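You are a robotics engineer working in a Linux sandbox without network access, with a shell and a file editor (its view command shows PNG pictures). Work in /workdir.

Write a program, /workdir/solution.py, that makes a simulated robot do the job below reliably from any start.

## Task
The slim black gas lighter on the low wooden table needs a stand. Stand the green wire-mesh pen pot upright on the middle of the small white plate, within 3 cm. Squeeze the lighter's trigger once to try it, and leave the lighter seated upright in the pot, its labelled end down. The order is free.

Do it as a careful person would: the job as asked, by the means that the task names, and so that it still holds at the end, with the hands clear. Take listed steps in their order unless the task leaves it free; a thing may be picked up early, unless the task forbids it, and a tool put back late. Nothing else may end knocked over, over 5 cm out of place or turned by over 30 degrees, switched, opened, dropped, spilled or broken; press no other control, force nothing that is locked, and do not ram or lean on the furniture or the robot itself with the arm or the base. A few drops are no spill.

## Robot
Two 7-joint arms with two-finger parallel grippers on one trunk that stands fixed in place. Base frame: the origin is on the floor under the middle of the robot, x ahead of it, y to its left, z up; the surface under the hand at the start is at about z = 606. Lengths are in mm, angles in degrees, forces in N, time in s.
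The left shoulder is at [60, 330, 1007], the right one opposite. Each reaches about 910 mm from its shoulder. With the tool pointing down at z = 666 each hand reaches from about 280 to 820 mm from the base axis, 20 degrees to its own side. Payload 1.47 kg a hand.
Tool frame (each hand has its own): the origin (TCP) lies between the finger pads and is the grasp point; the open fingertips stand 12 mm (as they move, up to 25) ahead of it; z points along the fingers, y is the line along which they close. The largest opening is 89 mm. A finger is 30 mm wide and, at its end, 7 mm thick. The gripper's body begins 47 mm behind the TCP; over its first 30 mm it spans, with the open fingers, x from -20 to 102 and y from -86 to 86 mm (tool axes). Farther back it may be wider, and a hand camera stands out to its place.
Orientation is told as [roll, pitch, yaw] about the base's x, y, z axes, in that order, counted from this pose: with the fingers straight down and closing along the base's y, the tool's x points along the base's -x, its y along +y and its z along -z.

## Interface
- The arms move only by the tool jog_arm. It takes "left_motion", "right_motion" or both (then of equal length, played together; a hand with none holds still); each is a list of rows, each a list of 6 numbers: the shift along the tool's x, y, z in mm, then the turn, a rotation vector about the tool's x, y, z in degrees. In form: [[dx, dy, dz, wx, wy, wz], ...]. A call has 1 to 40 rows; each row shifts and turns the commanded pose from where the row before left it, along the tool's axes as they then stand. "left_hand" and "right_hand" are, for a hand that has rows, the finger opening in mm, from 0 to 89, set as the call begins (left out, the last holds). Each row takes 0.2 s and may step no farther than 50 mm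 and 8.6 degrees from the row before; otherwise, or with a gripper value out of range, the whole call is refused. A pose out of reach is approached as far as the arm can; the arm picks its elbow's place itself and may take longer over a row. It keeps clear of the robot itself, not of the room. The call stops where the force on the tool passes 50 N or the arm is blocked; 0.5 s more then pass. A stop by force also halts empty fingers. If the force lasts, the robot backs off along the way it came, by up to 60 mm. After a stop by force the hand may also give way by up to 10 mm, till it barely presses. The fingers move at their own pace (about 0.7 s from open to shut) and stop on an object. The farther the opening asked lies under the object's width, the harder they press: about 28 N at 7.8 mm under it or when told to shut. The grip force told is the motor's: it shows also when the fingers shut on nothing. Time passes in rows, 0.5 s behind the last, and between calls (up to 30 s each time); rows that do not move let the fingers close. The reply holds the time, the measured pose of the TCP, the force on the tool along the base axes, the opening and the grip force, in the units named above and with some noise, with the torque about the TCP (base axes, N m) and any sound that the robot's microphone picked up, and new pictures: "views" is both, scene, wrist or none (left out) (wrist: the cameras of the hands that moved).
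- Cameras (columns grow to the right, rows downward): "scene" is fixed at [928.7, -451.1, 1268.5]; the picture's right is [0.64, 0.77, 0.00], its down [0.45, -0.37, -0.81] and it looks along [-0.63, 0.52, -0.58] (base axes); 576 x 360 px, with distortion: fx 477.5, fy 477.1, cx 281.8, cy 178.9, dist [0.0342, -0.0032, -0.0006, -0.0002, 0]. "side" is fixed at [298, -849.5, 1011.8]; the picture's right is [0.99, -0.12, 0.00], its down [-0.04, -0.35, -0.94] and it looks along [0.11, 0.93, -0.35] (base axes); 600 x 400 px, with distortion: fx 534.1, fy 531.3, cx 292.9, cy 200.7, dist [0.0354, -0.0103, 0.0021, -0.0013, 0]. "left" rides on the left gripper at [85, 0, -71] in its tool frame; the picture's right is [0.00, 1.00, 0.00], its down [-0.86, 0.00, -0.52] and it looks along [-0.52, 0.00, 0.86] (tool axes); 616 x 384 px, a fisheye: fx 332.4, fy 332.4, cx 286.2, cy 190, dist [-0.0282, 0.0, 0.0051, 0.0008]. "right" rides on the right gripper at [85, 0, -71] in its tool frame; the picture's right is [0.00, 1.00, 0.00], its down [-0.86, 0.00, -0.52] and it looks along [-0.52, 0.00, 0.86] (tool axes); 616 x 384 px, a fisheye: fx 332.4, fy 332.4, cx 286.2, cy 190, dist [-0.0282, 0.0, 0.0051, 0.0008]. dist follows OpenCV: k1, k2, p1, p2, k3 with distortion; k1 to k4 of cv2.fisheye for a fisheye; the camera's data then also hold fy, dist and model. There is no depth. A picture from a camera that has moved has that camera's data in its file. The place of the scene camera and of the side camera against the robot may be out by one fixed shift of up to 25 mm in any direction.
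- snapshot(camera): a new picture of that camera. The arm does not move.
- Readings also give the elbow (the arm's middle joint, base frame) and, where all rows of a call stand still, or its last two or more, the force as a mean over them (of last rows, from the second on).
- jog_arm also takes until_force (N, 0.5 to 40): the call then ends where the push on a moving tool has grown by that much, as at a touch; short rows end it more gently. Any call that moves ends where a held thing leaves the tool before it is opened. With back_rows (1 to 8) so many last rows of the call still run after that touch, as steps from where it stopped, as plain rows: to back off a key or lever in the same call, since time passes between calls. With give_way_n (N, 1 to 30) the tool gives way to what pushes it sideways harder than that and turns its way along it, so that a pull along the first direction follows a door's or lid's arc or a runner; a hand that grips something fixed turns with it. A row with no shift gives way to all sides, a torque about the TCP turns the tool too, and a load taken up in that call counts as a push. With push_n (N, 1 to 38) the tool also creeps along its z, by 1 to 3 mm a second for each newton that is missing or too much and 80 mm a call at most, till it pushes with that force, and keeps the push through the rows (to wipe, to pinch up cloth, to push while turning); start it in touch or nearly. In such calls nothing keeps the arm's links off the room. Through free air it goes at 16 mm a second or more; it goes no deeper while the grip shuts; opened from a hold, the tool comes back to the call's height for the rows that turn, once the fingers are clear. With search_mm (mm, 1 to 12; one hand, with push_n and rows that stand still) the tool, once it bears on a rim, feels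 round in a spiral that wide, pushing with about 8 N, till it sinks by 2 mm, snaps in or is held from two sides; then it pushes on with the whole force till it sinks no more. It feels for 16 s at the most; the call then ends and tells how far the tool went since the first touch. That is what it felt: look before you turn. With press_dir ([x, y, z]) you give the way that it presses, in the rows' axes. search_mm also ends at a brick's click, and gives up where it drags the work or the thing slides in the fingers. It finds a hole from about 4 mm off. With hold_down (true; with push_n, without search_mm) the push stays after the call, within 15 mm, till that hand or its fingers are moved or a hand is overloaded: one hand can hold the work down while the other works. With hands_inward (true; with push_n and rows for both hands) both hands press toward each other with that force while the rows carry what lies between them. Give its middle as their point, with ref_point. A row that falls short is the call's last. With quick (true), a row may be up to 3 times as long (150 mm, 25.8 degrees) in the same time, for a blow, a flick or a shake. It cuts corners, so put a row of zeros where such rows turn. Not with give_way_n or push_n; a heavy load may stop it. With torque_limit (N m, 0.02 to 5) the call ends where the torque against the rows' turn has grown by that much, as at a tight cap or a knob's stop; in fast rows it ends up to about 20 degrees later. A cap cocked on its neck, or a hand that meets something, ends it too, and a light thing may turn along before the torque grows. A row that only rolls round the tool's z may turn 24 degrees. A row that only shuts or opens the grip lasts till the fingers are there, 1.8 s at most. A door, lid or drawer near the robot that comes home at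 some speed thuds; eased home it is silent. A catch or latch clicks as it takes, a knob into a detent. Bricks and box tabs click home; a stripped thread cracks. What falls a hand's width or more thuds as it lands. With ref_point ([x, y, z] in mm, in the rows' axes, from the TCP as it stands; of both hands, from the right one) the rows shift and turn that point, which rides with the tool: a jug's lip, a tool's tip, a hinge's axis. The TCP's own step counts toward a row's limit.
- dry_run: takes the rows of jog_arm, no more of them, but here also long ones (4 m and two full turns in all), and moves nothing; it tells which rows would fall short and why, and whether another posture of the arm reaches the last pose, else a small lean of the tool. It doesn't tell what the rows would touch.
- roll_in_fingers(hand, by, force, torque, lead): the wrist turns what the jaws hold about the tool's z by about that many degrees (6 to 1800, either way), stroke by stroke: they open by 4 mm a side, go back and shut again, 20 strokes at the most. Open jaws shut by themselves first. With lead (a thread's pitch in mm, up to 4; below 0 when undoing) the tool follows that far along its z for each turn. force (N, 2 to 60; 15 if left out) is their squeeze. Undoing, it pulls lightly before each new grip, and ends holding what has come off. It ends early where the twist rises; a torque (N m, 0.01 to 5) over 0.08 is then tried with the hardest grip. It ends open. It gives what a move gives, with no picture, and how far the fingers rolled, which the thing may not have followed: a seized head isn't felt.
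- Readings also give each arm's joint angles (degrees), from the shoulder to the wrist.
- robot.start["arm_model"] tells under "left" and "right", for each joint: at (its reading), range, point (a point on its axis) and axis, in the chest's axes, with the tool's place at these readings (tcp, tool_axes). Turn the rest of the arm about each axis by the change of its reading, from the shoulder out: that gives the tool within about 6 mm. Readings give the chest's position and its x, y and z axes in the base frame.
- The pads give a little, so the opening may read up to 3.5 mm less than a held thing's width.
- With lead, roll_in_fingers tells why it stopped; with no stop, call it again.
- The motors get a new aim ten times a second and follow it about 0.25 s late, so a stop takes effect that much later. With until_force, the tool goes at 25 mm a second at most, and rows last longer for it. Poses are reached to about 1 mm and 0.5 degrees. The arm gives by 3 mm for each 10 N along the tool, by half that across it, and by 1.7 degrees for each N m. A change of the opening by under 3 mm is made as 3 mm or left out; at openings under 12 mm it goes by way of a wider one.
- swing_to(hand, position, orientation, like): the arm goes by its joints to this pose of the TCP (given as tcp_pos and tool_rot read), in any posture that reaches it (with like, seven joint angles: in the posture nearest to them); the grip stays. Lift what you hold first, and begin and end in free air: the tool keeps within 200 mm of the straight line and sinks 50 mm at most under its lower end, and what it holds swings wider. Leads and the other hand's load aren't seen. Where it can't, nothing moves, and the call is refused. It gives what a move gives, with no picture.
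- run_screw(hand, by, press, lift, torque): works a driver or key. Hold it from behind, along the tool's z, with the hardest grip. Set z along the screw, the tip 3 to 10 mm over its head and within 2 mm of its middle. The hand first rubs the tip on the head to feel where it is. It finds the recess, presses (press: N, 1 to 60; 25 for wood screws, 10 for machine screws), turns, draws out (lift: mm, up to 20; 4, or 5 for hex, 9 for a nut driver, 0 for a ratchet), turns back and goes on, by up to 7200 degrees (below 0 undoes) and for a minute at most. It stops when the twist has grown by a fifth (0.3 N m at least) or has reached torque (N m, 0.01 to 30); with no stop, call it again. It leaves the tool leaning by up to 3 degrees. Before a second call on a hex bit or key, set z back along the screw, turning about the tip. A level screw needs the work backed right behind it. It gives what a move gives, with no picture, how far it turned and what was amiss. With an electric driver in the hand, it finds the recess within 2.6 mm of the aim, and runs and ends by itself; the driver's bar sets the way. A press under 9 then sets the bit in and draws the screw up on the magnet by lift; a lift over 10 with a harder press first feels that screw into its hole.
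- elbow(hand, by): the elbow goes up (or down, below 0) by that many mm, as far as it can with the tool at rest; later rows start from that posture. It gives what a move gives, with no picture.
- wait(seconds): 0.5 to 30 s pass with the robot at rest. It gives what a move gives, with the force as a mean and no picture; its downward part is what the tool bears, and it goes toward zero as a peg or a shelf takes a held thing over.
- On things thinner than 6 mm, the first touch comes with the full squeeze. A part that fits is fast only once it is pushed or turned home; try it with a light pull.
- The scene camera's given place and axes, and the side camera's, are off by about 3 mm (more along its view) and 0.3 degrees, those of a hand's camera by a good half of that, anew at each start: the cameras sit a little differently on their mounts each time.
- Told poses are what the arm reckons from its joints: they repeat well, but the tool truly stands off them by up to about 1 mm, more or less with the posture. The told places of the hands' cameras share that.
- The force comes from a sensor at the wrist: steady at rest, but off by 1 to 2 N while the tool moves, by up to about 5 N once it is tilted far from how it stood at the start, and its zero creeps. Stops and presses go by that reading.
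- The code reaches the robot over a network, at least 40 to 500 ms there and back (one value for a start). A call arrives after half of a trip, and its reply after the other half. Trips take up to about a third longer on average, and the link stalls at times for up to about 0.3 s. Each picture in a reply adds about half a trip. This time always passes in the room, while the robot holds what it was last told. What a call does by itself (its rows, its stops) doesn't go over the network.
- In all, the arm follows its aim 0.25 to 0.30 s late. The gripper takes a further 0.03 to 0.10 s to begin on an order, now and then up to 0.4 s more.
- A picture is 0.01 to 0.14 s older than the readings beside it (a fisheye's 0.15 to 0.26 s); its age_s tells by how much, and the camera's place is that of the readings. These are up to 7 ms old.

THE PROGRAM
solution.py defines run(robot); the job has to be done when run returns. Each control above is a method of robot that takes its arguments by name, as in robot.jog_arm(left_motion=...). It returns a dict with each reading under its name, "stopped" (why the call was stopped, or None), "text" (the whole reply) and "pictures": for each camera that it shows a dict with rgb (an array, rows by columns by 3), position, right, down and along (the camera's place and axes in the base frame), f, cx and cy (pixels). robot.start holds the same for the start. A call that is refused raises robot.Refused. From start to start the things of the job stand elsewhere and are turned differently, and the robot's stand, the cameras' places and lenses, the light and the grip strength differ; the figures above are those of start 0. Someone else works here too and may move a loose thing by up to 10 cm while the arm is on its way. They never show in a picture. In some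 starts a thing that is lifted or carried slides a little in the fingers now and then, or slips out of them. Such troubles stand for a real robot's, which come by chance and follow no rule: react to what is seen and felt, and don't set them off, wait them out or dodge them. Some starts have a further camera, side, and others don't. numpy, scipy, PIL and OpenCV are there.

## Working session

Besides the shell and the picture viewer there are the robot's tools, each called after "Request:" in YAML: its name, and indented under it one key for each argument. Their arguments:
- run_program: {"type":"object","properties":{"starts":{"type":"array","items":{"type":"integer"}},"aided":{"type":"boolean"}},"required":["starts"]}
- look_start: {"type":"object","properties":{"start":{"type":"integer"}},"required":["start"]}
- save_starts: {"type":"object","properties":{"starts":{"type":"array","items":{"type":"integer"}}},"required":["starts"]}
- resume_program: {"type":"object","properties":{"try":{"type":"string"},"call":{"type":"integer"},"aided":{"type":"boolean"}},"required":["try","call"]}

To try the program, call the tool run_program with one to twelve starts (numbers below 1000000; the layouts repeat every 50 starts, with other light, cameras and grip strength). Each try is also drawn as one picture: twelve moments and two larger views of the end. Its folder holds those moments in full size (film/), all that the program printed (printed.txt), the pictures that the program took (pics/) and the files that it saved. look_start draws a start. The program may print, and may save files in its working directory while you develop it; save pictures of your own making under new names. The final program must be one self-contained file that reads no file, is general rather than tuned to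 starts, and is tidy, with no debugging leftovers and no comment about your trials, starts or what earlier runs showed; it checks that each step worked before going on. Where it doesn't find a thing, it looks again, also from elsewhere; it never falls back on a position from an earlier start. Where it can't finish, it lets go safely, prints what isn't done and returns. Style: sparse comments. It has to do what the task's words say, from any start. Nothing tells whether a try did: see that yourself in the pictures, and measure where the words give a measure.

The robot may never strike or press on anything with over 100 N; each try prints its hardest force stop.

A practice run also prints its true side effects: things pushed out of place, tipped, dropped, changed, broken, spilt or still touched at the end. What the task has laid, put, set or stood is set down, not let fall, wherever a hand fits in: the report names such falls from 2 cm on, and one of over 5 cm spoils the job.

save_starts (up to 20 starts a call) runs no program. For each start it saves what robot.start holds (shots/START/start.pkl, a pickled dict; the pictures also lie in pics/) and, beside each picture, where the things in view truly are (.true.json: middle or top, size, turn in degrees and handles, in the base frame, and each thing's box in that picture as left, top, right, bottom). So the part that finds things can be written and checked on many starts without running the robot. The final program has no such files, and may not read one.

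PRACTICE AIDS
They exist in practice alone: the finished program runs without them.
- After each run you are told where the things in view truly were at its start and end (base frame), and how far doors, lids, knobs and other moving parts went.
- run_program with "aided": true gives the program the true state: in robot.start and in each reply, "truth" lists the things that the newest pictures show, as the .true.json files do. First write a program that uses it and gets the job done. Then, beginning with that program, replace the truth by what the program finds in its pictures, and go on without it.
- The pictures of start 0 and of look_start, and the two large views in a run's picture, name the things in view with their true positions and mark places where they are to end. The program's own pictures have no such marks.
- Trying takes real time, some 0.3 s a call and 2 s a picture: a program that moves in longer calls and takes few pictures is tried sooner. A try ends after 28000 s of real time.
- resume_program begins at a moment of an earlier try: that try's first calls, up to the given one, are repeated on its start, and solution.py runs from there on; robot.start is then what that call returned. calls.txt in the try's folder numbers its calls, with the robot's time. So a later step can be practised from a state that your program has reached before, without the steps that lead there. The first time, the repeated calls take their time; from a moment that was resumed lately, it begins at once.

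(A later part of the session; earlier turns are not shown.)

```bash
cd /workdir; cat src/a_geom.py src/b_vision.py
```

```text
"""Stand the pen pot on the plate, seat the lighter in it, and squeeze its trigger once."""
from collections import Counter
from dataclasses import dataclass
from functools import partial
from itertools import product
from types import SimpleNamespace

import cv2
import numpy as np
from scipy import ndimage
from scipy.spatial.transform import Rotation

TABLE = 606.0
HANDS = ("left", "right")
OTHER = {"left": "right", "right": "left"}
UP = np.array([0.0, 0.0, 1.0])


class Retry(Exception):
    """A step went wrong; look again and go on from what is seen."""


class GiveUp(Exception):
    """The job cannot be finished."""


# ---------------------------------------------------------------- poses

def shift(x=0.0, y=0.0, z=0.0):
    pose = np.eye(4)
    pose[:3, 3] = x, y, z
    return pose


def turn(axis, degrees):
    pose = np.eye(4)
    pose[:3, :3] = Rotation.from_rotvec(np.radians(degrees) * np.asarray(axis, float)).as_matrix()
    return pose


DOWN = turn([0, 1, 0], 180)


def tool(point, heading, tilt):
    """Fingers down, then leant by tilt toward the heading; they close level."""
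    return shift(*point) @ turn(UP, heading) @ turn([0, 1, 0], -tilt) @ DOWN


def apply(pose, points):
    return points @ np.swapaxes(pose[..., :3, :3], -1, -2) + pose[..., None, :3, 3]


def unit(v):
    return v / (np.linalg.norm(v, axis=-1, keepdims=True) + 1e-9)


def difference(a, b):
    """Shift and rotation vector, in base axes, that lead from pose a to pose b."""
    spin = b[..., :3, :3] @ np.swapaxes(a[..., :3, :3], -1, -2)
    return b[..., :3, 3] - a[..., :3, 3], Rotation.from_matrix(spin).as_rotvec()


def gap(a, b):
    move, spin = difference(a, b)
    return np.linalg.norm(move, axis=-1), np.degrees(np.linalg.norm(spin, axis=-1))


def between(a, b, share):
    move, spin = difference(a, b)
    pose = a.copy()
    pose[..., :3, 3] += move * share
    pose[..., :3, :3] = Rotation.from_rotvec(spin * share).as_matrix() @ a[..., :3, :3]
    return pose


def lean(pose):
    return np.degrees(np.arccos(np.clip(pose[2, 2], -1, 1)))


def upright(pose):
    """The pose, turned about its origin the shortest way till its z points up."""
    result = turn(unit(np.cross(pose[:3, 2], UP)), lean(pose)) @ pose
    result[:3, 3] = pose[:3, 3]
    return result


def yaw(pose):
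    level = upright(pose)
    return np.degrees(np.arctan2(level[1, 0], level[0, 0]))


def apart(a, b):
    return np.hypot(*(a[:2, 3] - b[:2, 3]))


# ---------------------------------------------------------------- the things

def ring(rx, ry, z, power=2.0):
    angle = np.linspace(0, 2 * np.pi, 32, endpoint=False)
    x, y = (np.sign(v) * np.abs(v) ** (2 / power) for v in (np.cos(angle), np.sin(angle)))
    return np.stack([rx * x, ry * y, np.full_like(x, z)], 1)


def cylinder(radius, low, high):
    return np.vstack([ring(radius, radius, low), ring(radius, radius, high)])


@dataclass(eq=False)
class Thing:
    """Convex parts for seeing it and balls for avoiding it, about the middle of its foot.

    bleed is by how many pixels its colour spreads past its outline; rests are the ways it can lie,
    each as its roll, its lean and the height of its foot.
    """
    name: str
    height: float
    bleed: float
    parts: list
    balls: np.ndarray
    rests: tuple = ()


# The lighter's trigger faces its -y.
TRIGGER_Z, TRIGGER_Y, NOZZLE_Z = 125.5, -7.0, 196.0
POT_SEAT, POT_FLOOR = 8.0, 4.5
LIGHTER = Thing(
    name="lighter", height=215.0, bleed=0.3,
    parts=[np.vstack([ring(16.4, 15.6, 0, 3), ring(14.8, 16, 131, 3), ring(9.7, 11.5, 166, 3)]),
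           cylinder(7.8, 160, 192),
           apply(shift(0, 2.5, NOZZLE_Z) @ turn([1, 0, 0], -65), cylinder(9.5, -23.7, 23.7)),
           apply(shift(z=TRIGGER_Z) @ turn([1, 0, 0], 90), cylinder(9.5, 10, 28.5))],
    balls=np.array([[0, 0, z, 19] for z in range(19, 165, 28)]
                   + [[0, -21, 125, 12], [0, -12, 188, 14], [0, 16, 201, 14]], float),
    rests=((0, 90, 16.4), (180, 90, 16.4), (90, 84, 15.6), (270, 86, 15.6)))
POT = Thing(
    name="pot", height=98.0, bleed=-0.8, parts=[cylinder(41.3, 0, 98)],
    balls=np.array([[*p, 18] for z in (18, 50, 82) for p in ring(24, 24, z)[::4]]),
    rests=((0, 90, 41.3),))
PLATE = Thing(
    name="plate", height=20.0, bleed=0.7, parts=[cylinder(60.2, 16.3, 16.8)],
    balls=np.array([[*p, 22] for p in ring(40, 40, -2)[::4]]))
THINGS = (POT, PLATE, LIGHTER)


def balls_of(thing, pose):
    return np.c_[apply(pose, thing.balls[:, :3]), thing.balls[:, 3]]


# ---------------------------------------------------------------- the arms

def fingertip(opening):
    """How far the fingertips stand ahead of the TCP."""
    return 25.6 - 55 + np.sqrt(55 ** 2 - (opening / 2 - 8.1) ** 2)


def hand_balls(opening):
    """Balls [x, y, z, radius] that cover the gripper; the first six are its fingers."""
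    y, tip = opening / 2, fingertip(opening)
    pairs = [[0, y + 3, tip - 10, 13], [0, y + 9, tip - 38, 17], [0, y + 26, tip - 68, 17],
             [0, 28, -70, 27], [0, 18, -115, 36]]
    single = [[0, 0, -160, 45], [0, 0, -205, 42], [0, 0, -250, 43],
              [-42, 0, -105, 26], [92, 0, -82, 24], [60, 0, -112, 14]]
    return np.array([[x, s * y, z, r] for x, y, z, r in pairs for s in (1, -1)] + single, float)


class Arm:
    """Kinematics of one arm, for many postures at once."""

    def __init__(self, name, start):
        model, chest = start["arm_model"][name], np.array(start["chest position"])
        self.side = 1 if name == "left" else -1
        self.zero, self.limits = np.radians(model["at"]), np.radians(model["range"])
        self.limits[3] = np.radians([32, 165])
        self.points, self.axes = np.array(model["point"]) + chest, unit(np.array(model["axis"]))
        self.tcp = shift(*(np.array(model["tcp"]) + chest))
        self.tcp[:3, :3] = Rotation.from_matrix(np.array(model["tool_axes"]).T).as_matrix()

    def forward(self, q):
        pose = np.tile(np.eye(4), (len(q), 1, 1))
        points, axes = [], []
        for point, axis, angle in zip(self.points, self.axes, (q - self.zero).T):
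            points.append(pose[:, :3, :3] @ point + pose[:, :3, 3])
            axes.append(pose[:, :3, :3] @ axis)
            joint = np.tile(np.eye(4), (len(q), 1, 1))
            joint[:, :3, :3] = Rotation.from_rotvec(angle[:, None] * axis).as_matrix()
            joint[:, :3, 3] = point - joint[:, :3, :3] @ point
            pose = pose @ joint
        return pose @ self.tcp, np.stack(points, 1), np.stack(axes, 1)

    def free(self, q):
        """Degrees left to the nearest joint limit."""
        return np.degrees(np.minimum(q - self.limits[:, 0], self.limits[:, 1] - q).min(1))

    def solve(self, q, goal, rounds):
        """Least joint motion toward the goal, as the robot's own control does it."""
        for _ in range(rounds):
            pose, points, axes = self.forward(q)
            move, spin = difference(pose, goal)
            rates = np.concatenate([np.cross(axes, pose[:, None, :3, 3] - points) / 400, axes], 2)
            square = np.swapaxes(rates, 1, 2) @ rates + 1e-3 * np.eye(6)
            step = (rates @ np.linalg.solve(square, np.hstack([move / 400, spin])[..., None]))[..., 0]
            q = q + step / np.maximum(1, np.abs(step).max(1, keepdims=True) / 0.5)
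        return q

    def postures(self, goals, now):
        """Several postures for each goal, and the goal's index for each."""
        seeds = np.radians([[-swivel * 0.8, 20, swivel, 115, roll, 55, 0] for swivel, roll in
                            ((-60, 35), (-30, 15), (0, 0), (30, -15), (60, -35), (0, -80), (0, 80))])
        reach = goals[:, :3, 3] - 230 * goals[:, :3, 2] - self.points[0]
        q = np.tile(np.vstack([seeds, now]), (len(goals), 1, 1))
        q[:, :-1, 0] -= self.side * np.arctan2(reach[:, 1:2], reach[:, :1])
        index = np.repeat(np.arange(len(goals)), len(seeds) + 1)
        q, goals = q.reshape(-1, 7), goals[index]
        pose, _, axes = self.forward(q)
        q[:, 6] += np.sum(difference(pose, goals)[1] * axes[:, 6], 1)
        return (self.solve(q, goals, 14) + np.pi) % (2 * np.pi) - np.pi, index

    def balls(self, q, opening):
        """TCP poses, and centres and radii of balls that cover the hand and the arm."""
        pose, points, axes = self.forward(q)
        shoulder, upper, elbow, wrist = (points[:, i] for i in (1, 2, 3, 4))
        out, bend = axes[:, 3] * self.side, axes[:, 5] * self.side
        back = axes[:, 4] * self.side
        links = [(wrist, 45), (wrist + 65 * bend, 48), (wrist + 65 * back + 50 * bend, 46),
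                 (wrist + 125 * back + 15 * bend, 45), (wrist + 190 * back, 48),
                 (wrist + 250 * back + 30 * out, 52), (wrist + 320 * back + 80 * out, 55),
                 (elbow + 80 * out, 55), (elbow - 10 * out, 55), (0.3 * shoulder + 0.7 * upper, 58)]
        hand = hand_balls(opening)
        centres = np.concatenate([apply(pose, hand[:, :3]), np.stack([c for c, _ in links], 1)], 1)
        return pose, centres, np.r_[hand[:, 3], [r for _, r in links]]


# ---------------------------------------------------------------- seeing

def finger_shapes(opening):
    """Convex point sets, in tool axes, round what the hand camera sees of its own fingers."""
    y, tip = opening / 2, fingertip(opening)
    boxes = [[(15, y, y + 8, tip), (15, y, y + 9, tip - 20)],
             [(16, y, y + 13, tip - 14), (16, y - 2, y + 21, tip - 48)],
             [(17, y - 3, y + 21, tip - 36), (17, 0, y + 45, -62)]]
    return [np.array([[sx * x, side * v, z] for x, low, high, z in box for sx in (1, -1) for v in (low, high)])
            for box in boxes for side in (1, -1)]


class View:
    """A hand camera's picture. Its maps are +1 on a colour, -1 off it and 0 where hidden."""

    def __init__(self, picture, shapes, balls):
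        self.eye = np.array(picture["position"], float)
        self.axes = np.array([picture["right"], picture["down"], picture["along"]], float)
        self.focal = np.array([picture["f"], picture["fy"]])
        self.centre = np.array([picture["cx"], picture["cy"]])
        self.dist = np.array(picture["dist"])
        rgb = cv2.GaussianBlur(np.asarray(picture["rgb"], np.float32), (0, 0), 0.7)
        self.size = rgb.shape[:2]
        rows, columns = np.indices(self.size)
        self.open = np.hypot(columns - self.centre[0], rows - self.centre[1]) < 1.03 * self.focal[0]
        self.open &= ~self.cover(shapes, balls, 4)
        self.maps = self.colours(rgb)

    def colours(self, rgb):
        red, green, blue = cv2.split(rgb)
        soft = cv2.GaussianBlur(rgb, (0, 0), 1.0) + 4
        warmth = np.log(soft[..., 0] / soft[..., 1])
        wood = self.open & (warmth > np.percentile(warmth[self.open], 80) - 0.15)
        level, tint = np.median(red[wood]), np.median(warmth[wood])
        grey = np.clip((tint - 0.2 - warmth) / 0.15, 0, 1)

        leaf = (green - np.maximum(0.65 * red + 0.35 * blue, blue)) / (green + 25)
        mesh = morph(ndimage.binary_fill_holes(morph(leaf > 0.14, cv2.MORPH_CLOSE, 7)), cv2.MORPH_OPEN, 1)
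        pot = np.maximum(np.clip((leaf - 0.14) / 0.14, -1, 1), 2.0 * morph(mesh, cv2.MORPH_ERODE, 1) - 1)
        lighter = np.clip((0.47 + 0.3 * grey - red / level) / 0.15, -1, 1)
        plate = np.clip((blue / level - 0.7) / 0.3, -1, 1)
        plate[morph(mesh, cv2.MORPH_DILATE, 2)] = 0
        lighter[morph(leaf > 0.14, cv2.MORPH_DILATE, 1)] = 0

        plain = cv2.medianBlur(rgb.astype(np.uint8), 9).astype(np.float32)
        red, green, blue = cv2.split(cv2.GaussianBlur(plain, (0, 0), 2))
        hue, richness = (green - blue) / np.maximum(red - blue, 5), (red - blue) / (red + 5)
        bare = np.where(hue < np.median(hue[wood]) + 0.045, 1.0, -0.6)
        bare[(richness < 0.65 * np.median(richness[wood])) | (red < 0.3 * level)] = -1
        maps = {"pot": pot, "plate": plate, "lighter": lighter, "table": bare}
        return {name: (values * self.open).astype(np.float32) for name, values in maps.items()}

    def project(self, points):
        x, y, z = np.moveaxis((points - self.eye) @ self.axes.T, -1, 0)
        radius = np.hypot(x, y) + 1e-9
        angle = np.minimum(np.arctan2(radius, z), 1.5)
        bent = angle * np.polyval([*self.dist[::-1], 1], angle ** 2) / radius
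        return np.stack([x * bent, y * bent], -1) * self.focal + self.centre

    def sample(self, image, points):
        pixels = np.moveaxis(self.project(points)[..., ::-1], -1, 0)
        return ndimage.map_coordinates(image, pixels, order=1, output=np.float32)

    def cover(self, shapes, balls, margin):
        """Mask of the pixels that convex point sets and balls cover."""
        shapes = [np.linspace(s[:, None], s[None, ::max(1, len(s) // 8)], 5).reshape(-1, 3) for s in shapes]
        for *centre, radius in balls:
            if (centre - self.eye) @ self.axes[2] > radius:
                shapes.append(centre + ring(radius, radius, 0) @ facing(centre - self.eye))
        mask = np.zeros(self.size, np.uint8)
        for shape in shapes:
            cv2.fillConvexPoly(mask, cv2.convexHull(np.round(self.project(shape)).astype(np.int32)), 1)
        return morph(mask, cv2.MORPH_DILATE, margin)


def morph(mask, operation, radius):
    disc = cv2.getStructuringElement(cv2.MORPH_ELLIPSE, (2 * radius + 1,) * 2)
    return cv2.morphologyEx(np.uint8(mask), operation, disc) > 0


def facing(direction):
    """Three axes, as rows, the last of which is the direction."""
    along = unit(direction)
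    right = unit(np.cross(along, [0.31, 0.87, 0.38]))
    return np.array([right, np.cross(along, right), along])


def outline(thing, pose, eye, spacing):
    """Points on the thing's silhouette as seen from eye, and their outward directions."""
    parts = [apply(pose, part) for part in thing.parts]
    axes = facing(apply(pose, UP[None] * thing.height * 0.6)[0] - eye)

    def flat(points):
        local = (points - eye) @ axes.T
        return local[:, :2] / np.maximum(local[:, 2:], 1)

    rims = [part[cv2.convexHull(flat(part).astype(np.float32) * 1e3, returnPoints=False)[:, 0]]
            for part in parts]
    points, normals = [], []
    for rim in rims:
        edges = np.roll(rim, -1, 0) - rim
        across = np.cross(edges, unit(rim - eye))
        ends = np.cumsum(np.linalg.norm(across, axis=1)) + 1e-6
        places = np.arange(spacing / 2, ends[-1], spacing)
        edge = np.searchsorted(ends, places)
        share = 1 - (ends[edge] - places) / np.diff(ends, prepend=0)[edge]
        found = rim[edge] + edges[edge] * share[:, None]
        shown = np.ones(len(found), bool)
        for other in rims:
            if other is not rim:
                walls = unit(np.cross(np.roll(other, -1, 0) - other, other - eye))
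                shown &= ((found - eye) @ walls.T).max(1) > 1.0
        points.append(found[shown])
        normals.append(unit(across[edge])[shown])
    return np.vstack(points), np.vstack(normals)


def edges_near(thing, pose, view, reach):
    """For each outline point: how far out the picture's edge lies, and how plain it is."""
    points, normals = outline(thing, pose, view.eye, 3.0)
    pixel = np.linalg.norm(points - view.eye, axis=1) / view.focal[0]
    steps = np.linspace(-1, 1, 33)
    span = np.maximum(reach, 4 * pixel)
    values = view.sample(view.maps[thing.name],
                         points[:, None] + (span[:, None] * steps)[..., None] * normals[:, None])
    inner = ndimage.uniform_filter1d(values, 7, axis=1, mode="nearest")
    plain = np.minimum(inner[:, 1:-7], -inner[:, 8:])
    before, after = values[:, 4:-4], values[:, 5:-3]
    plain = np.where((before > 0) & (after <= 0), plain, 0)
    best = np.argmax(plain * (1 - 0.6 * np.abs(steps[4:-4])), 1)
    rows = np.arange(len(points))
    part = before[rows, best] / np.maximum(before[rows, best] - after[rows, best], 1e-6)
    offset = (steps[4 + best] + np.clip(part, 0, 1) / 16) * span - thing.bleed * pixel
    visible = (np.abs(values[:, 10:-10]) > 0).all(1)
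    return points, normals, pixel, offset, np.clip(2 * plain[rows, best], 0, 1), visible


# How far a guess may be off: in mm along, and in degrees about, the base axes.
ON_TABLE = (30, 30, 0.5, 0.2, 0.2, 40)
ON_SUPPORT = (20, 20, 2, 2.5, 2.5, 40)
IN_HAND = (2, 2, 10, 0.8, 0.8, 4)
SLID = (20, 20, 20, 7, 7, 3)
ANYHOW = (30, 30, 15, 20, 20, 40)


def fit(thing, guess, views, spread, reach=14.0, pivot=0.0):
    """Pull the thing's outline onto the pictures' edges, turning it about the height pivot on its axis.

    Each picture may also shift a little on its own, as the cameras' places are not exact.
    """
    centre = apply(guess, UP[None] * pivot)[0]
    stiffness = np.diag(np.r_[spread, [1.5] * 3 * len(views)] ** -2.0)
    state = np.zeros(len(stiffness))

    def posed():
        pose = shift(*(centre + state[:3])) @ turn(state[3:6], 1) @ shift(*-centre) @ guess
        return pose, [shift(*own) @ pose for own in state[6:].reshape(-1, 3)]

    for span in np.geomspace(reach, 4.0, 9):
        rows, misses, weights = [], [], []
        for mine, view, pose in zip(np.eye(len(views)), views, posed()[1]):
            points, normals, pixel, offset, plain, _ = edges_near(thing, pose, view, span)
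            turning = np.radians(np.cross(points - centre - state[:3], normals))
            if thing is not LIGHTER:
                turning -= np.outer(turning @ pose[:3, 2], pose[:3, 2])
            rows.append(np.hstack([normals, turning, np.kron(mine, normals)]))
            misses.append(offset)
            weights.append(plain / (1 + 2 * pixel) ** 2)
        rows, misses, weights = np.vstack(rows), np.concatenate(misses), np.concatenate(weights)
        step = np.zeros(len(state))
        for scale in (span, span / 2.5):
            weighted = rows.T * weights / (1 + ((misses - rows @ step) / scale) ** 2) ** 2
            step = np.linalg.solve(weighted @ rows + stiffness, weighted @ misses - stiffness @ state)
        state += step

    hits = seen = 0
    for view, pose in zip(views, posed()[1]):
        _, _, pixel, offset, plain, visible = edges_near(thing, pose, view, 5.0)
        hits += np.sum(visible * plain * np.exp(-(offset / (1.2 + pixel)) ** 4))
        seen += np.sum(visible)
    quality = hits / (seen + 12)
    return SimpleNamespace(pose=posed()[0], hits=hits, quality=quality, score=hits * quality)


def fills(thing, pose, views):
    """Whether the thing's colour is where it should be, even if its edges are lost in the background."""
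    values = []
    for view in views:
        points, normals = outline(thing, pose, view.eye, 3.0)
        values.extend(view.sample(view.maps[thing.name], points - 5 * normals))
    return np.sum(np.greater(values, 0)) > 30 + 6 * np.sum(np.less(values, 0))


def likely(thing, pose, views):
    """Dark gaps in the clutter look much like the lighter, but have little bare table round them."""
    points = ring(85, 85, TABLE) + apply(pose, UP[None] * thing.height / 2) * [1, 1, 0]
    looks = sum(view.sample(view.maps["table"], points) for view in views)
    return thing is not LIGHTER or np.sum(looks > 0.2) > 0.4 * (np.count_nonzero(looks) + 4)


def search(thing, attitudes, views, count, near):
    """Likely poses of the thing, among the attitudes shifted over the table; close to near, if that is given."""
    tile = np.array([[x, y, 0] for x, y in product(np.arange(-45.5, 49, 7), repeat=2)])
    found = []
    for attitude, x, y in product(attitudes, range(230, 830, 98), range(-540, 540, 98)):
        pose = shift(x, y) @ attitude
        middles = apply(pose, UP[None] * thing.height * 0.48) + tile
        looks = np.array([view.sample(view.maps[thing.name], middles) for view in views])
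        close = near is None or np.linalg.norm((middles - near[:3, 3])[:, :2], axis=1) < 150
        offsets = tile[(looks.max(0) > 0.3) & close]
        if not len(offsets):
            continue
        score = 0
        for view in views:
            points, normals = outline(thing, pose, view.eye, 14.0)
            inside, outside = (view.sample(view.maps[thing.name], offsets[:, None] + points + side * normals)
                               for side in (-7, 7))
            score = score + np.maximum(np.minimum(inside, -outside), 0).mean(1)
        found.append((score.max(), shift(*offsets[score.argmax()]) @ pose))
    found.sort(key=lambda entry: -entry[0])
    return [pose for _, pose in found if likely(thing, pose, views)][:count]


def best_of(fits):
    return max(fits, key=lambda f: f.score, default=SimpleNamespace(pose=None, hits=0, quality=0, score=0))


def refine(thing, pose, views, level):
    """The fit of a thing that stands near the pose on a surface of height level."""
    pose = shift(z=level - pose[2, 3]) @ upright(pose)
    spread = ON_TABLE if level == TABLE else ON_SUPPORT
    kept = fit(thing, pose, views, spread)
    if thing is not LIGHTER:
        return kept
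    guesses = [upright(kept.pose) @ turn(UP, angle) for angle in range(45, 360, 45)]
    turned = best_of(fit(thing, guess, views, spread) for guess in guesses)
    return turned if turned.score > 1.06 * kept.score else kept


def find_standing(thing, views, near, level_at):
    places = search(thing, [shift(z=TABLE)], views, 5, near)
    fits = [fit(thing, shift(z=level_at(pose) - TABLE) @ pose, views, ON_TABLE) for pose in places]
    found = best_of(f for f in fits if likely(thing, f.pose, views))
    return refine(thing, found.pose, views, level_at(found.pose)) if found.hits else found


def find_lying(thing, views, near):
    rests = [shift(z=TABLE + height) @ turn([0, 1, 0], tilt) @ turn(UP, roll)
             for roll, tilt, height in thing.rests]
    attitudes = [turn(UP, angle) @ shift(-thing.height / 2) @ rest
                 for angle, rest in product(range(0, 360, 15), rests[:2])]
    found = best_of(fit(thing, pose, views, ON_SUPPORT, 20) for pose in search(thing, attitudes, views, 8, near))
    if not found.hits:
        return found
    foot, axis = found.pose[:3, 3], found.pose[:3, 2]
    heading = shift(*foot[:2]) @ turn(UP, np.degrees(np.arctan2(axis[1], axis[0])))
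    ends = (heading, heading @ shift(thing.height) @ turn(UP, 180))
    return best_of(fit(thing, end @ rest, views, ON_SUPPORT, 20) for end, rest in product(ends, rests))


def find_leaning(pot, views):
    """The lighter's fit when it leans on the pot's rim."""
    guesses = [pot @ turn(UP, way) @ shift(-19, 0, POT_FLOOR + 6) @ turn([0, 1, 0], 23) @ turn(UP, angle)
               for way, angle in product(range(0, 360, 30), range(0, 360, 90))]
    return best_of(fit(LIGHTER, pose, views, ANYHOW, 20) for pose in guesses)
```

```bash
cd /workdir; cat src/c_room.py src/d_body.py src/e_plan.py
```

```text
# ---------------------------------------------------------------- the room

class Room:
    """Where the table is bare. Whatever else covers it counts as a column without a top."""

    CELL, CORNER, LOW = 5.0, np.array([-300.0, -900.0]), 190.0

    def __init__(self, views, placed):
        grid = np.moveaxis(np.indices((270, 360)), 0, -1) * self.CELL + self.CORNER
        shapes = [apply(pose, part) for thing, pose in placed for part in thing.parts]
        maps = [view.maps["table"] * ~view.cover(shapes, [], 6) for view in views]
        under = np.zeros(grid.shape[:2], bool)
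        for x, y, _, radius in [ball for thing, pose in placed for ball in balls_of(thing, pose)]:
            under |= np.linalg.norm(grid - [x, y], axis=2) < radius + 8
        near = int((345 - self.CORNER[0]) / self.CELL)

        def covered(height, trust):
            points = np.dstack([grid, np.full(under.shape, TABLE + height)])
            looks = np.array([view.sample(image, points) for view, image in zip(views, maps)])
            off = np.array([morph(look < -0.5, cv2.MORPH_CLOSE, 2) for look in looks])
            steep = np.array([unit(view.eye - points)[..., 2] ** 3 for view in views])
            seen_bare = (steep * (looks > 0.5) * ~off).max(0)
            bare = (seen_bare > trust * (steep * off).max(0)) | under
            known = bare | off.any(0)
            nearest = ndimage.distance_transform_edt(~known, return_distances=False, return_indices=True)
            bare = ndimage.median_filter(bare[tuple(nearest)], 5)
            # Next to the robot there is floor instead of table; only the walls go on there.
            span = (bare & known)[near:near + 60].sum(0) > 4
            bare[:near] = np.logical_or.accumulate(span) & np.logical_or.accumulate(span[::-1])[::-1]
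            plain = ~bare & ((looks < -0.8).sum(0) > 1)
            mask = morph(plain | ~ndimage.binary_fill_holes(bare), cv2.MORPH_OPEN, 3)
            return mask, mask & (((looks < -0.8) * steep).sum(0) < 0.5 * (off * steep).sum(0))

        # Shiny sides mirror the table, so such things show only higher up.
        tall, low = covered(0, 0)[0], covered(140, 0)[0]
        # What has nearly the table's colour has vague edges: go by the steepest looks, and keep wide of it.
        vague = morph(covered(0, 0.75)[1] & morph(tall, cv2.MORPH_DILATE, 12), cv2.MORPH_OPEN, 3)
        tall |= morph(vague, cv2.MORPH_DILATE, 4) & morph(low, cv2.MORPH_CLOSE, 3)
        # Small islands are mostly glare, so they are shunned but bar no way.
        labels = ndimage.label(tall)[0]
        large = np.bincount(labels.ravel())[labels] > 300
        self.tall, self.low = self.distances(tall & large), self.distances(tall | low)

    def distances(self, mask):
        return (ndimage.distance_transform_edt(~mask) - ndimage.distance_transform_edt(mask)) * self.CELL

    def at(self, field, points):
        cells = np.moveaxis((points[..., :2] - self.CORNER) / self.CELL, -1, 0)
        return ndimage.map_coordinates(field, cells, order=1, mode="nearest")


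# ---------------------------------------------------------------- the controls

class Body:
    """The robot's controls in terms of poses."""

    def __init__(self, robot):
        self.robot, self.now = robot, robot.start
        self.arms = {hand: Arm(hand, robot.start) for hand in HANDS}

    def pose(self, hand):
        pose = shift(*self.now[f"{hand}_tcp_pos"])
        pose[:3, :3] = Rotation.from_euler("xyz", self.now[f"{hand}_tool_rot"], degrees=True).as_matrix()
        return pose @ DOWN

    def joints(self, hand):
        return np.radians([self.now[f"{hand}_joint angles"]])

    def width(self, hand):
        return self.now[f"{hand}_width"]

    def balls(self, hand):
        _, centres, radii = self.arms[hand].balls(self.joints(hand), self.width(hand))
        return np.c_[centres[0], radii]

    def jog(self, hand, poses, step=35.0, **options):
        """Go straight from pose to pose. Returns why the robot stopped, if it did."""
        rows, last = [], self.pose(hand)
        for pose in poses:
            distance, angle = gap(last, pose)
            count = int(max(distance, 5 * angle) / step) + 1
            stations = [between(last, pose, share) for share in np.linspace(0, 1, count + 1)]
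            for a, b in zip(stations, stations[1:]):
                rows.append(np.r_[[1] * 3, [np.degrees(1)] * 3]
                            * (np.array(difference(a, b)) @ a[:3, :3]).ravel())
            last = pose
        rows = np.vstack([rows, np.zeros((2, 6))]).tolist()
        for first in range(0, len(rows), 40):
            self.now = self.robot.jog_arm(**{f"{hand}_motion": rows[first:first + 40]}, **options)
            if self.now["stopped"]:
                return self.now["stopped"]
        return None

    def move(self, hand, poses, step=35.0, **options):
        stopped = self.jog(hand, poses, step, **options)
        distance, angle = gap(self.pose(hand), poses[-1])
        if stopped or distance > 6 or angle > 3:
            raise Retry(f"the {hand} hand did not arrive: {stopped or 'out of reach'}")

    def swing(self, hand, ways):
        """Go by the joints to the first pose and posture that the robot accepts; False if there is none."""
        for pose, posture in ways[:8]:
            angles = Rotation.from_matrix((pose @ DOWN)[:3, :3]).as_euler("xyz", degrees=True)
            try:
                self.now = self.robot.swing_to(hand=hand, position=pose[:3, 3].tolist(),
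                                               orientation=angles.tolist(), like=np.degrees(posture).tolist())
            except self.robot.Refused:
                continue
            if self.now["stopped"]:
                raise Retry(f"the {hand} arm's swing was stopped: {self.now['stopped']}")
            return True
        return False

    def grip(self, hand, opening):
        self.now = self.robot.jog_arm(**{f"{hand}_motion": [[0.0] * 6] * 3, f"{hand}_hand": opening})
        return self.width(hand)

    def view(self, hand):
        picture = self.robot.snapshot(camera=hand)["pictures"][hand]
        fingers = [apply(self.pose(hand), shape) for shape in finger_shapes(self.width(hand))]
        return View(picture, fingers, self.balls(OTHER[hand]) + [0, 0, 0, 6])


# ---------------------------------------------------------------- planning

STANDOFF, TRANSIT, OVER_RIM = 60.0, 920.0, 145.0
# Heights of the foot over the table. Even from the fingertips the pot hangs clear of the plate,
# and the lighter reaches the table before it can fall over.
CARRY = {POT: 47.0, LIGHTER: 20.0}


@dataclass(eq=False)
class Grasp:
    """A tool pose on a thing. The fingers come in askew by twist and turn the thing as they shut."""
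    pose: np.ndarray
    opening: float
    widths: tuple
    cost: float
    twist: float = 0.0

    @property
    def aim(self):
        return turn(UP, self.twist) @ self.pose


def on_nozzle(heading, tilt):
    """The fingertips stay just above the lighter's shoulders."""
    height = 168.5 + 25.5 * np.cos(np.radians(tilt)) + 15 * np.sin(np.radians(abs(tilt)))
    return tool([0, 2, height], heading, tilt)


def on_body(height, heading, tilt):
    """The fingertips reach 14 mm past the lighter's axis, short of the table when it lies there."""
    depth = (14 - 15 * np.cos(np.radians(tilt))) / np.sin(np.radians(abs(tilt)))
    return tool([0, 0, height], heading, tilt) @ shift(z=depth - 25)


RIM_GRASPS = [Grasp(turn(UP, angle) @ tool([0, 39, 94], heading, tilt), 36, (0.6, 14), abs(tilt) / 8)
              for angle, heading, tilt in product(range(0, 360, 30), (0, 180), (0, -15, 15))]
NOZZLE_GRASPS = [Grasp(on_nozzle(heading, tilt), 52, (15, 27), abs(tilt) / 25 + abs(twist) / 10, twist)
                 for heading, tilt, twist in product((-90, 90), range(-45, 61, 15), (0, -25, 25))]
BODY_GRASPS = [Grasp(on_body(height, heading, tilt), 56, (27, 42), abs(twist) / 10 + abs(height - 85) / 20, twist)
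               for height, heading, tilt, twist in
               product((55, 85), range(0, 360, 90), (45, 60, 75, 88, -60, -75, -88), (0, -25, 25))]
TRIGGER_GRASPS = [Grasp(tool([0, TRIGGER_Y, TRIGGER_Z + 4], heading, tilt) @ shift(z=-5), 75, (39, 54),
                        abs(abs(tilt) - 52) / 20)
                  for heading, tilt in product((0, 180), (-52, 44, 52, 62))]


def way_in(poses):
    """Tool poses high over, just short of, and at each grasp."""
    short = poses @ shift(z=-STANDOFF)
    high = short.copy()
    high[..., 2, 3] = np.maximum(short[..., 2, 3] + 30, TRANSIT)
    return [high, short, poses]


def way_across(start, held, goals, hover, side, level):
    """Tool poses that take the held thing, level mm up and side mm aside, near to, over and onto its goal."""
    end = goals @ np.linalg.inv(held)
    line = (goals - start @ held)[:, :3, 3] * [1, 1, 0]
    near = end.copy()
    near[:, :3, 3] -= unit(line) * np.minimum(np.linalg.norm(line, axis=1, keepdims=True), 120)
    near[:, 2, 3] += TABLE + level - goals[:, 2, 3]
    lift = start.copy()
    lift[:, 2, 3] = np.maximum(start[:, 2, 3], near[:, 2, 3])
    via = between(lift, near, 0.5)
    via[:, :3, 3] += side[:, None] * np.cross(UP, unit(line))
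    raised, over = near.copy(), end.copy()
    raised[:, 2, 3] = over[:, 2, 3] = np.maximum(near[:, 2, 3], end[:, 2, 3] + hover)
    return [lift, via, near, raised, over, end]


def nearest(centres, radii, balls):
    square = (centres ** 2).sum(-1)[..., None] + (balls[:, :3] ** 2).sum(-1) - 2 * centres @ balls[:, :3].T
    return ((np.sqrt(np.maximum(square, 0)) - balls[:, 3]).min(-1) - radii).min(-1)


class Planner:
    """Prices the motions of one arm by how near they come to things and to the joints' limits."""

    NO_WAY = 1000.0
    # Margins to: low clutter, tall clutter, table, own stand, other arm, joint limits, the aim, each thing.
    WEIGHT = np.array([2.5, 22, 12, 12, 12, 10, 0, 10, 10, 10])
    SOFTNESS = np.array([25.0, 15, 4, 15, 20, 6, 1, 8, 6, 10])

    def __init__(self, body, hand, room, where, slack):
        self.arm, self.hand, self.room, self.where = body.arms[hand], hand, room, where
        self.now, self.other = body.joints(hand), body.balls(OTHER[hand])
        self.least = np.r_[-np.inf, -slack, np.zeros(8)]

    def margins(self, q, opening, target=None, held=None):
        pose, centres, radii = self.arm.balls(q, opening)
        if held is not None:
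            centres = np.concatenate([centres, apply(pose @ held, target.balls[:, :3])], 1)
            radii = np.r_[radii, target.balls[:, 3]]
        x, y, z = np.moveaxis(centres, -1, 0)
        low = np.hypot(np.maximum(self.room.at(self.room.low, centres), 0),
                       np.maximum(z - TABLE - self.room.LOW, 0))
        stand = np.minimum(np.hypot(np.maximum(x - 175, 0), np.maximum(z - 745, 0)), x + 150)
        posts = np.hypot(np.hypot(x - 60, np.abs(y) - 330), np.maximum(z - 1040, 0)) - 75
        stand[:, :22] = np.minimum(stand, posts)[:, :22]
        columns = [(v - radii).min(1) for v in (low, self.room.at(self.room.tall, centres), z - TABLE, stand)]
        columns += [nearest(centres, radii, self.other), self.arm.free(q), np.ones(len(q))]
        for thing in THINGS:
            first = 6 if thing is target else 0
            balls = balls_of(thing, self.where.get(thing, shift(z=-1000)))
            columns.append(nearest(centres[:, first:], radii[first:], balls))
        return np.stack(columns, 1), pose

    def barred(self, margins):
        return (margins < self.least).any(1)

    def price(self, margins):
        cost = self.WEIGHT * np.exp(-np.maximum(margins / self.SOFTNESS, -2))
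        return cost.sum(1) + self.NO_WAY * self.barred(margins)

    def follow(self, q, poses, opening, target=None, held=None):
        """Postures at the end of straight moves through the poses, and the least margins on the way."""
        least, last = np.inf, self.arm.forward(q)[0]
        for pose in poses:
            distance, angle = gap(last, pose)
            for share in np.linspace(0, 1, int(np.max(distance / 55 + angle / 25)) + 2)[1:]:
                aim = between(last, pose, share)
                q = self.arm.solve(q, aim, 2)
                margins, reached = self.margins(q, opening, target, held)
                margins[:, 6] = 3 - gap(reached, aim)[0]
                least = np.minimum(least, margins)
            last = pose
        return q, least

    def swing(self, q, opening):
        """Price of going by the joints from the present posture to each of q."""
        start, end = self.arm.forward(self.now)[0][:, :3, 3], self.arm.forward(q)[0][:, :3, 3]
        least = np.inf
        for share in np.linspace(0, 1, 13)[1:]:
            margins, pose = self.margins(self.now + share * (q - self.now), opening)
            stray = np.linalg.norm(pose[:, :3, 3] - start - share * (end - start), axis=1)
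            margins[:, 6] = np.minimum(170 - stray, pose[:, 2, 3] - np.minimum(start, end)[:, 2] + 40)
            least = np.minimum(least, margins)
        least -= np.minimum(self.margins(self.now, opening)[0], 0)
        return self.price(least) / 2 + self.NO_WAY * self.barred(least) + np.abs(q - self.now).sum(1) / 12

    def postures(self, goals, opening):
        q, index = self.arm.postures(goals, self.now)
        margins, reached = self.margins(q, opening)
        distance, angle = gap(reached, goals[index])
        good = (distance < 1) & (angle < 0.5) & ~self.barred(margins)
        return q[good], index[good], margins[good]

    def travel(self, goals, costs):
        """Ways to swing the open hand to one of the goals, the cheapest first."""
        q, index, margins = self.postures(goals, 89)
        total = costs[index] + self.price(margins) + self.swing(q, 89)
        return [(goals[index[k]], q[k]) for k in np.argsort(total) if total[k] < self.NO_WAY]

    def draw_in(self, goals):
        """As travel, in a room not yet seen: the arm shall not go farther ahead, out or down than it is."""
        q, index = self.arm.postures(goals, self.now)
        free = self.arm.free(q)
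        good = (sum(gap(self.arm.forward(q)[0], goals[index])) < 1) & (free > 3)
        q, index, extents = q[good], index[good], []
        for share in np.linspace(0, 1, 25):
            _, centres, radii = self.arm.balls(self.now + share * (q - self.now), 89)
            extents.append((centres * [1, self.arm.side, -1] + radii[:, None]).max(1))
        beyond = np.maximum(np.max(extents, 0) - np.maximum(extents[0], [560, 460, -900]), 0).sum(1)
        total = beyond + np.maximum(extents[-1][:, 1], 460) / 4 + 3 * np.abs(q - self.now).sum(1) + 30 / free[good]
        return [(goals[index[k]], q[k]) for k in np.argsort(total)]

    def approaches(self, thing, grasps, swing=True):
        """Ways to get the fingers round the thing, the cheapest first."""
        opening = grasps[0].opening
        high, short, poses = way_in(self.where[thing] @ np.array([grasp.aim for grasp in grasps]))
        first, index, _ = self.postures(high, opening)
        if not len(first):
            return []
        q, above = self.follow(first, [short[index]], opening)
        q, close = self.follow(q, [poses[index]], opening, thing)
        total = self.price(np.minimum(above, close)) + [grasps[i].cost for i in index]
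        total += self.swing(first, opening) if swing else 0
        return [SimpleNamespace(cost=total[k], hand=self.hand, grasp=grasps[index[k]], high=high[index[k]],
                                posture=first[k], end=q[k]) for k in np.argsort(total) if total[k] < self.NO_WAY]

    def carries(self, thing, q, held, opening, goals, costs, hover):
        """For each start posture and pose in the hand: the price and the poses of the best way to a goal."""
        ways = [(0, CARRY[thing], 0), (120, CARRY[thing], 0.7), (-120, CARRY[thing], 0.7), (0, OVER_RIM, 3.0)]
        start, goal, way = np.indices((len(q), len(goals), len(ways))).reshape(3, -1)
        side, level, extra = np.array(ways)[way].T
        poses = way_across(self.arm.forward(q)[0][start], held[start], goals[goal], hover, side, level)
        now, up = self.follow(q[start], poses[:1], opening)
        now, across = self.follow(now, poses[1:5], opening, thing, held[start])
        now, down = self.follow(now, way_in(poses[5])[::-1], opening)
        least = np.minimum(up, np.minimum(across, down))
        least[:, 7 + THINGS.index(thing)] = 99
        spin = gap(poses[0], poses[5])[1]
        total = self.price(least) + costs[goal] + extra + spin / 120 + self.NO_WAY * (spin > 170)
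        best = total.reshape(len(q), -1).argmin(1) + np.arange(len(q)) * (len(total) // len(q))
        return [SimpleNamespace(cost=total[k], goal=goals[goal[k]], poses=[pose[k] for pose in poses])
                for k in best]
```

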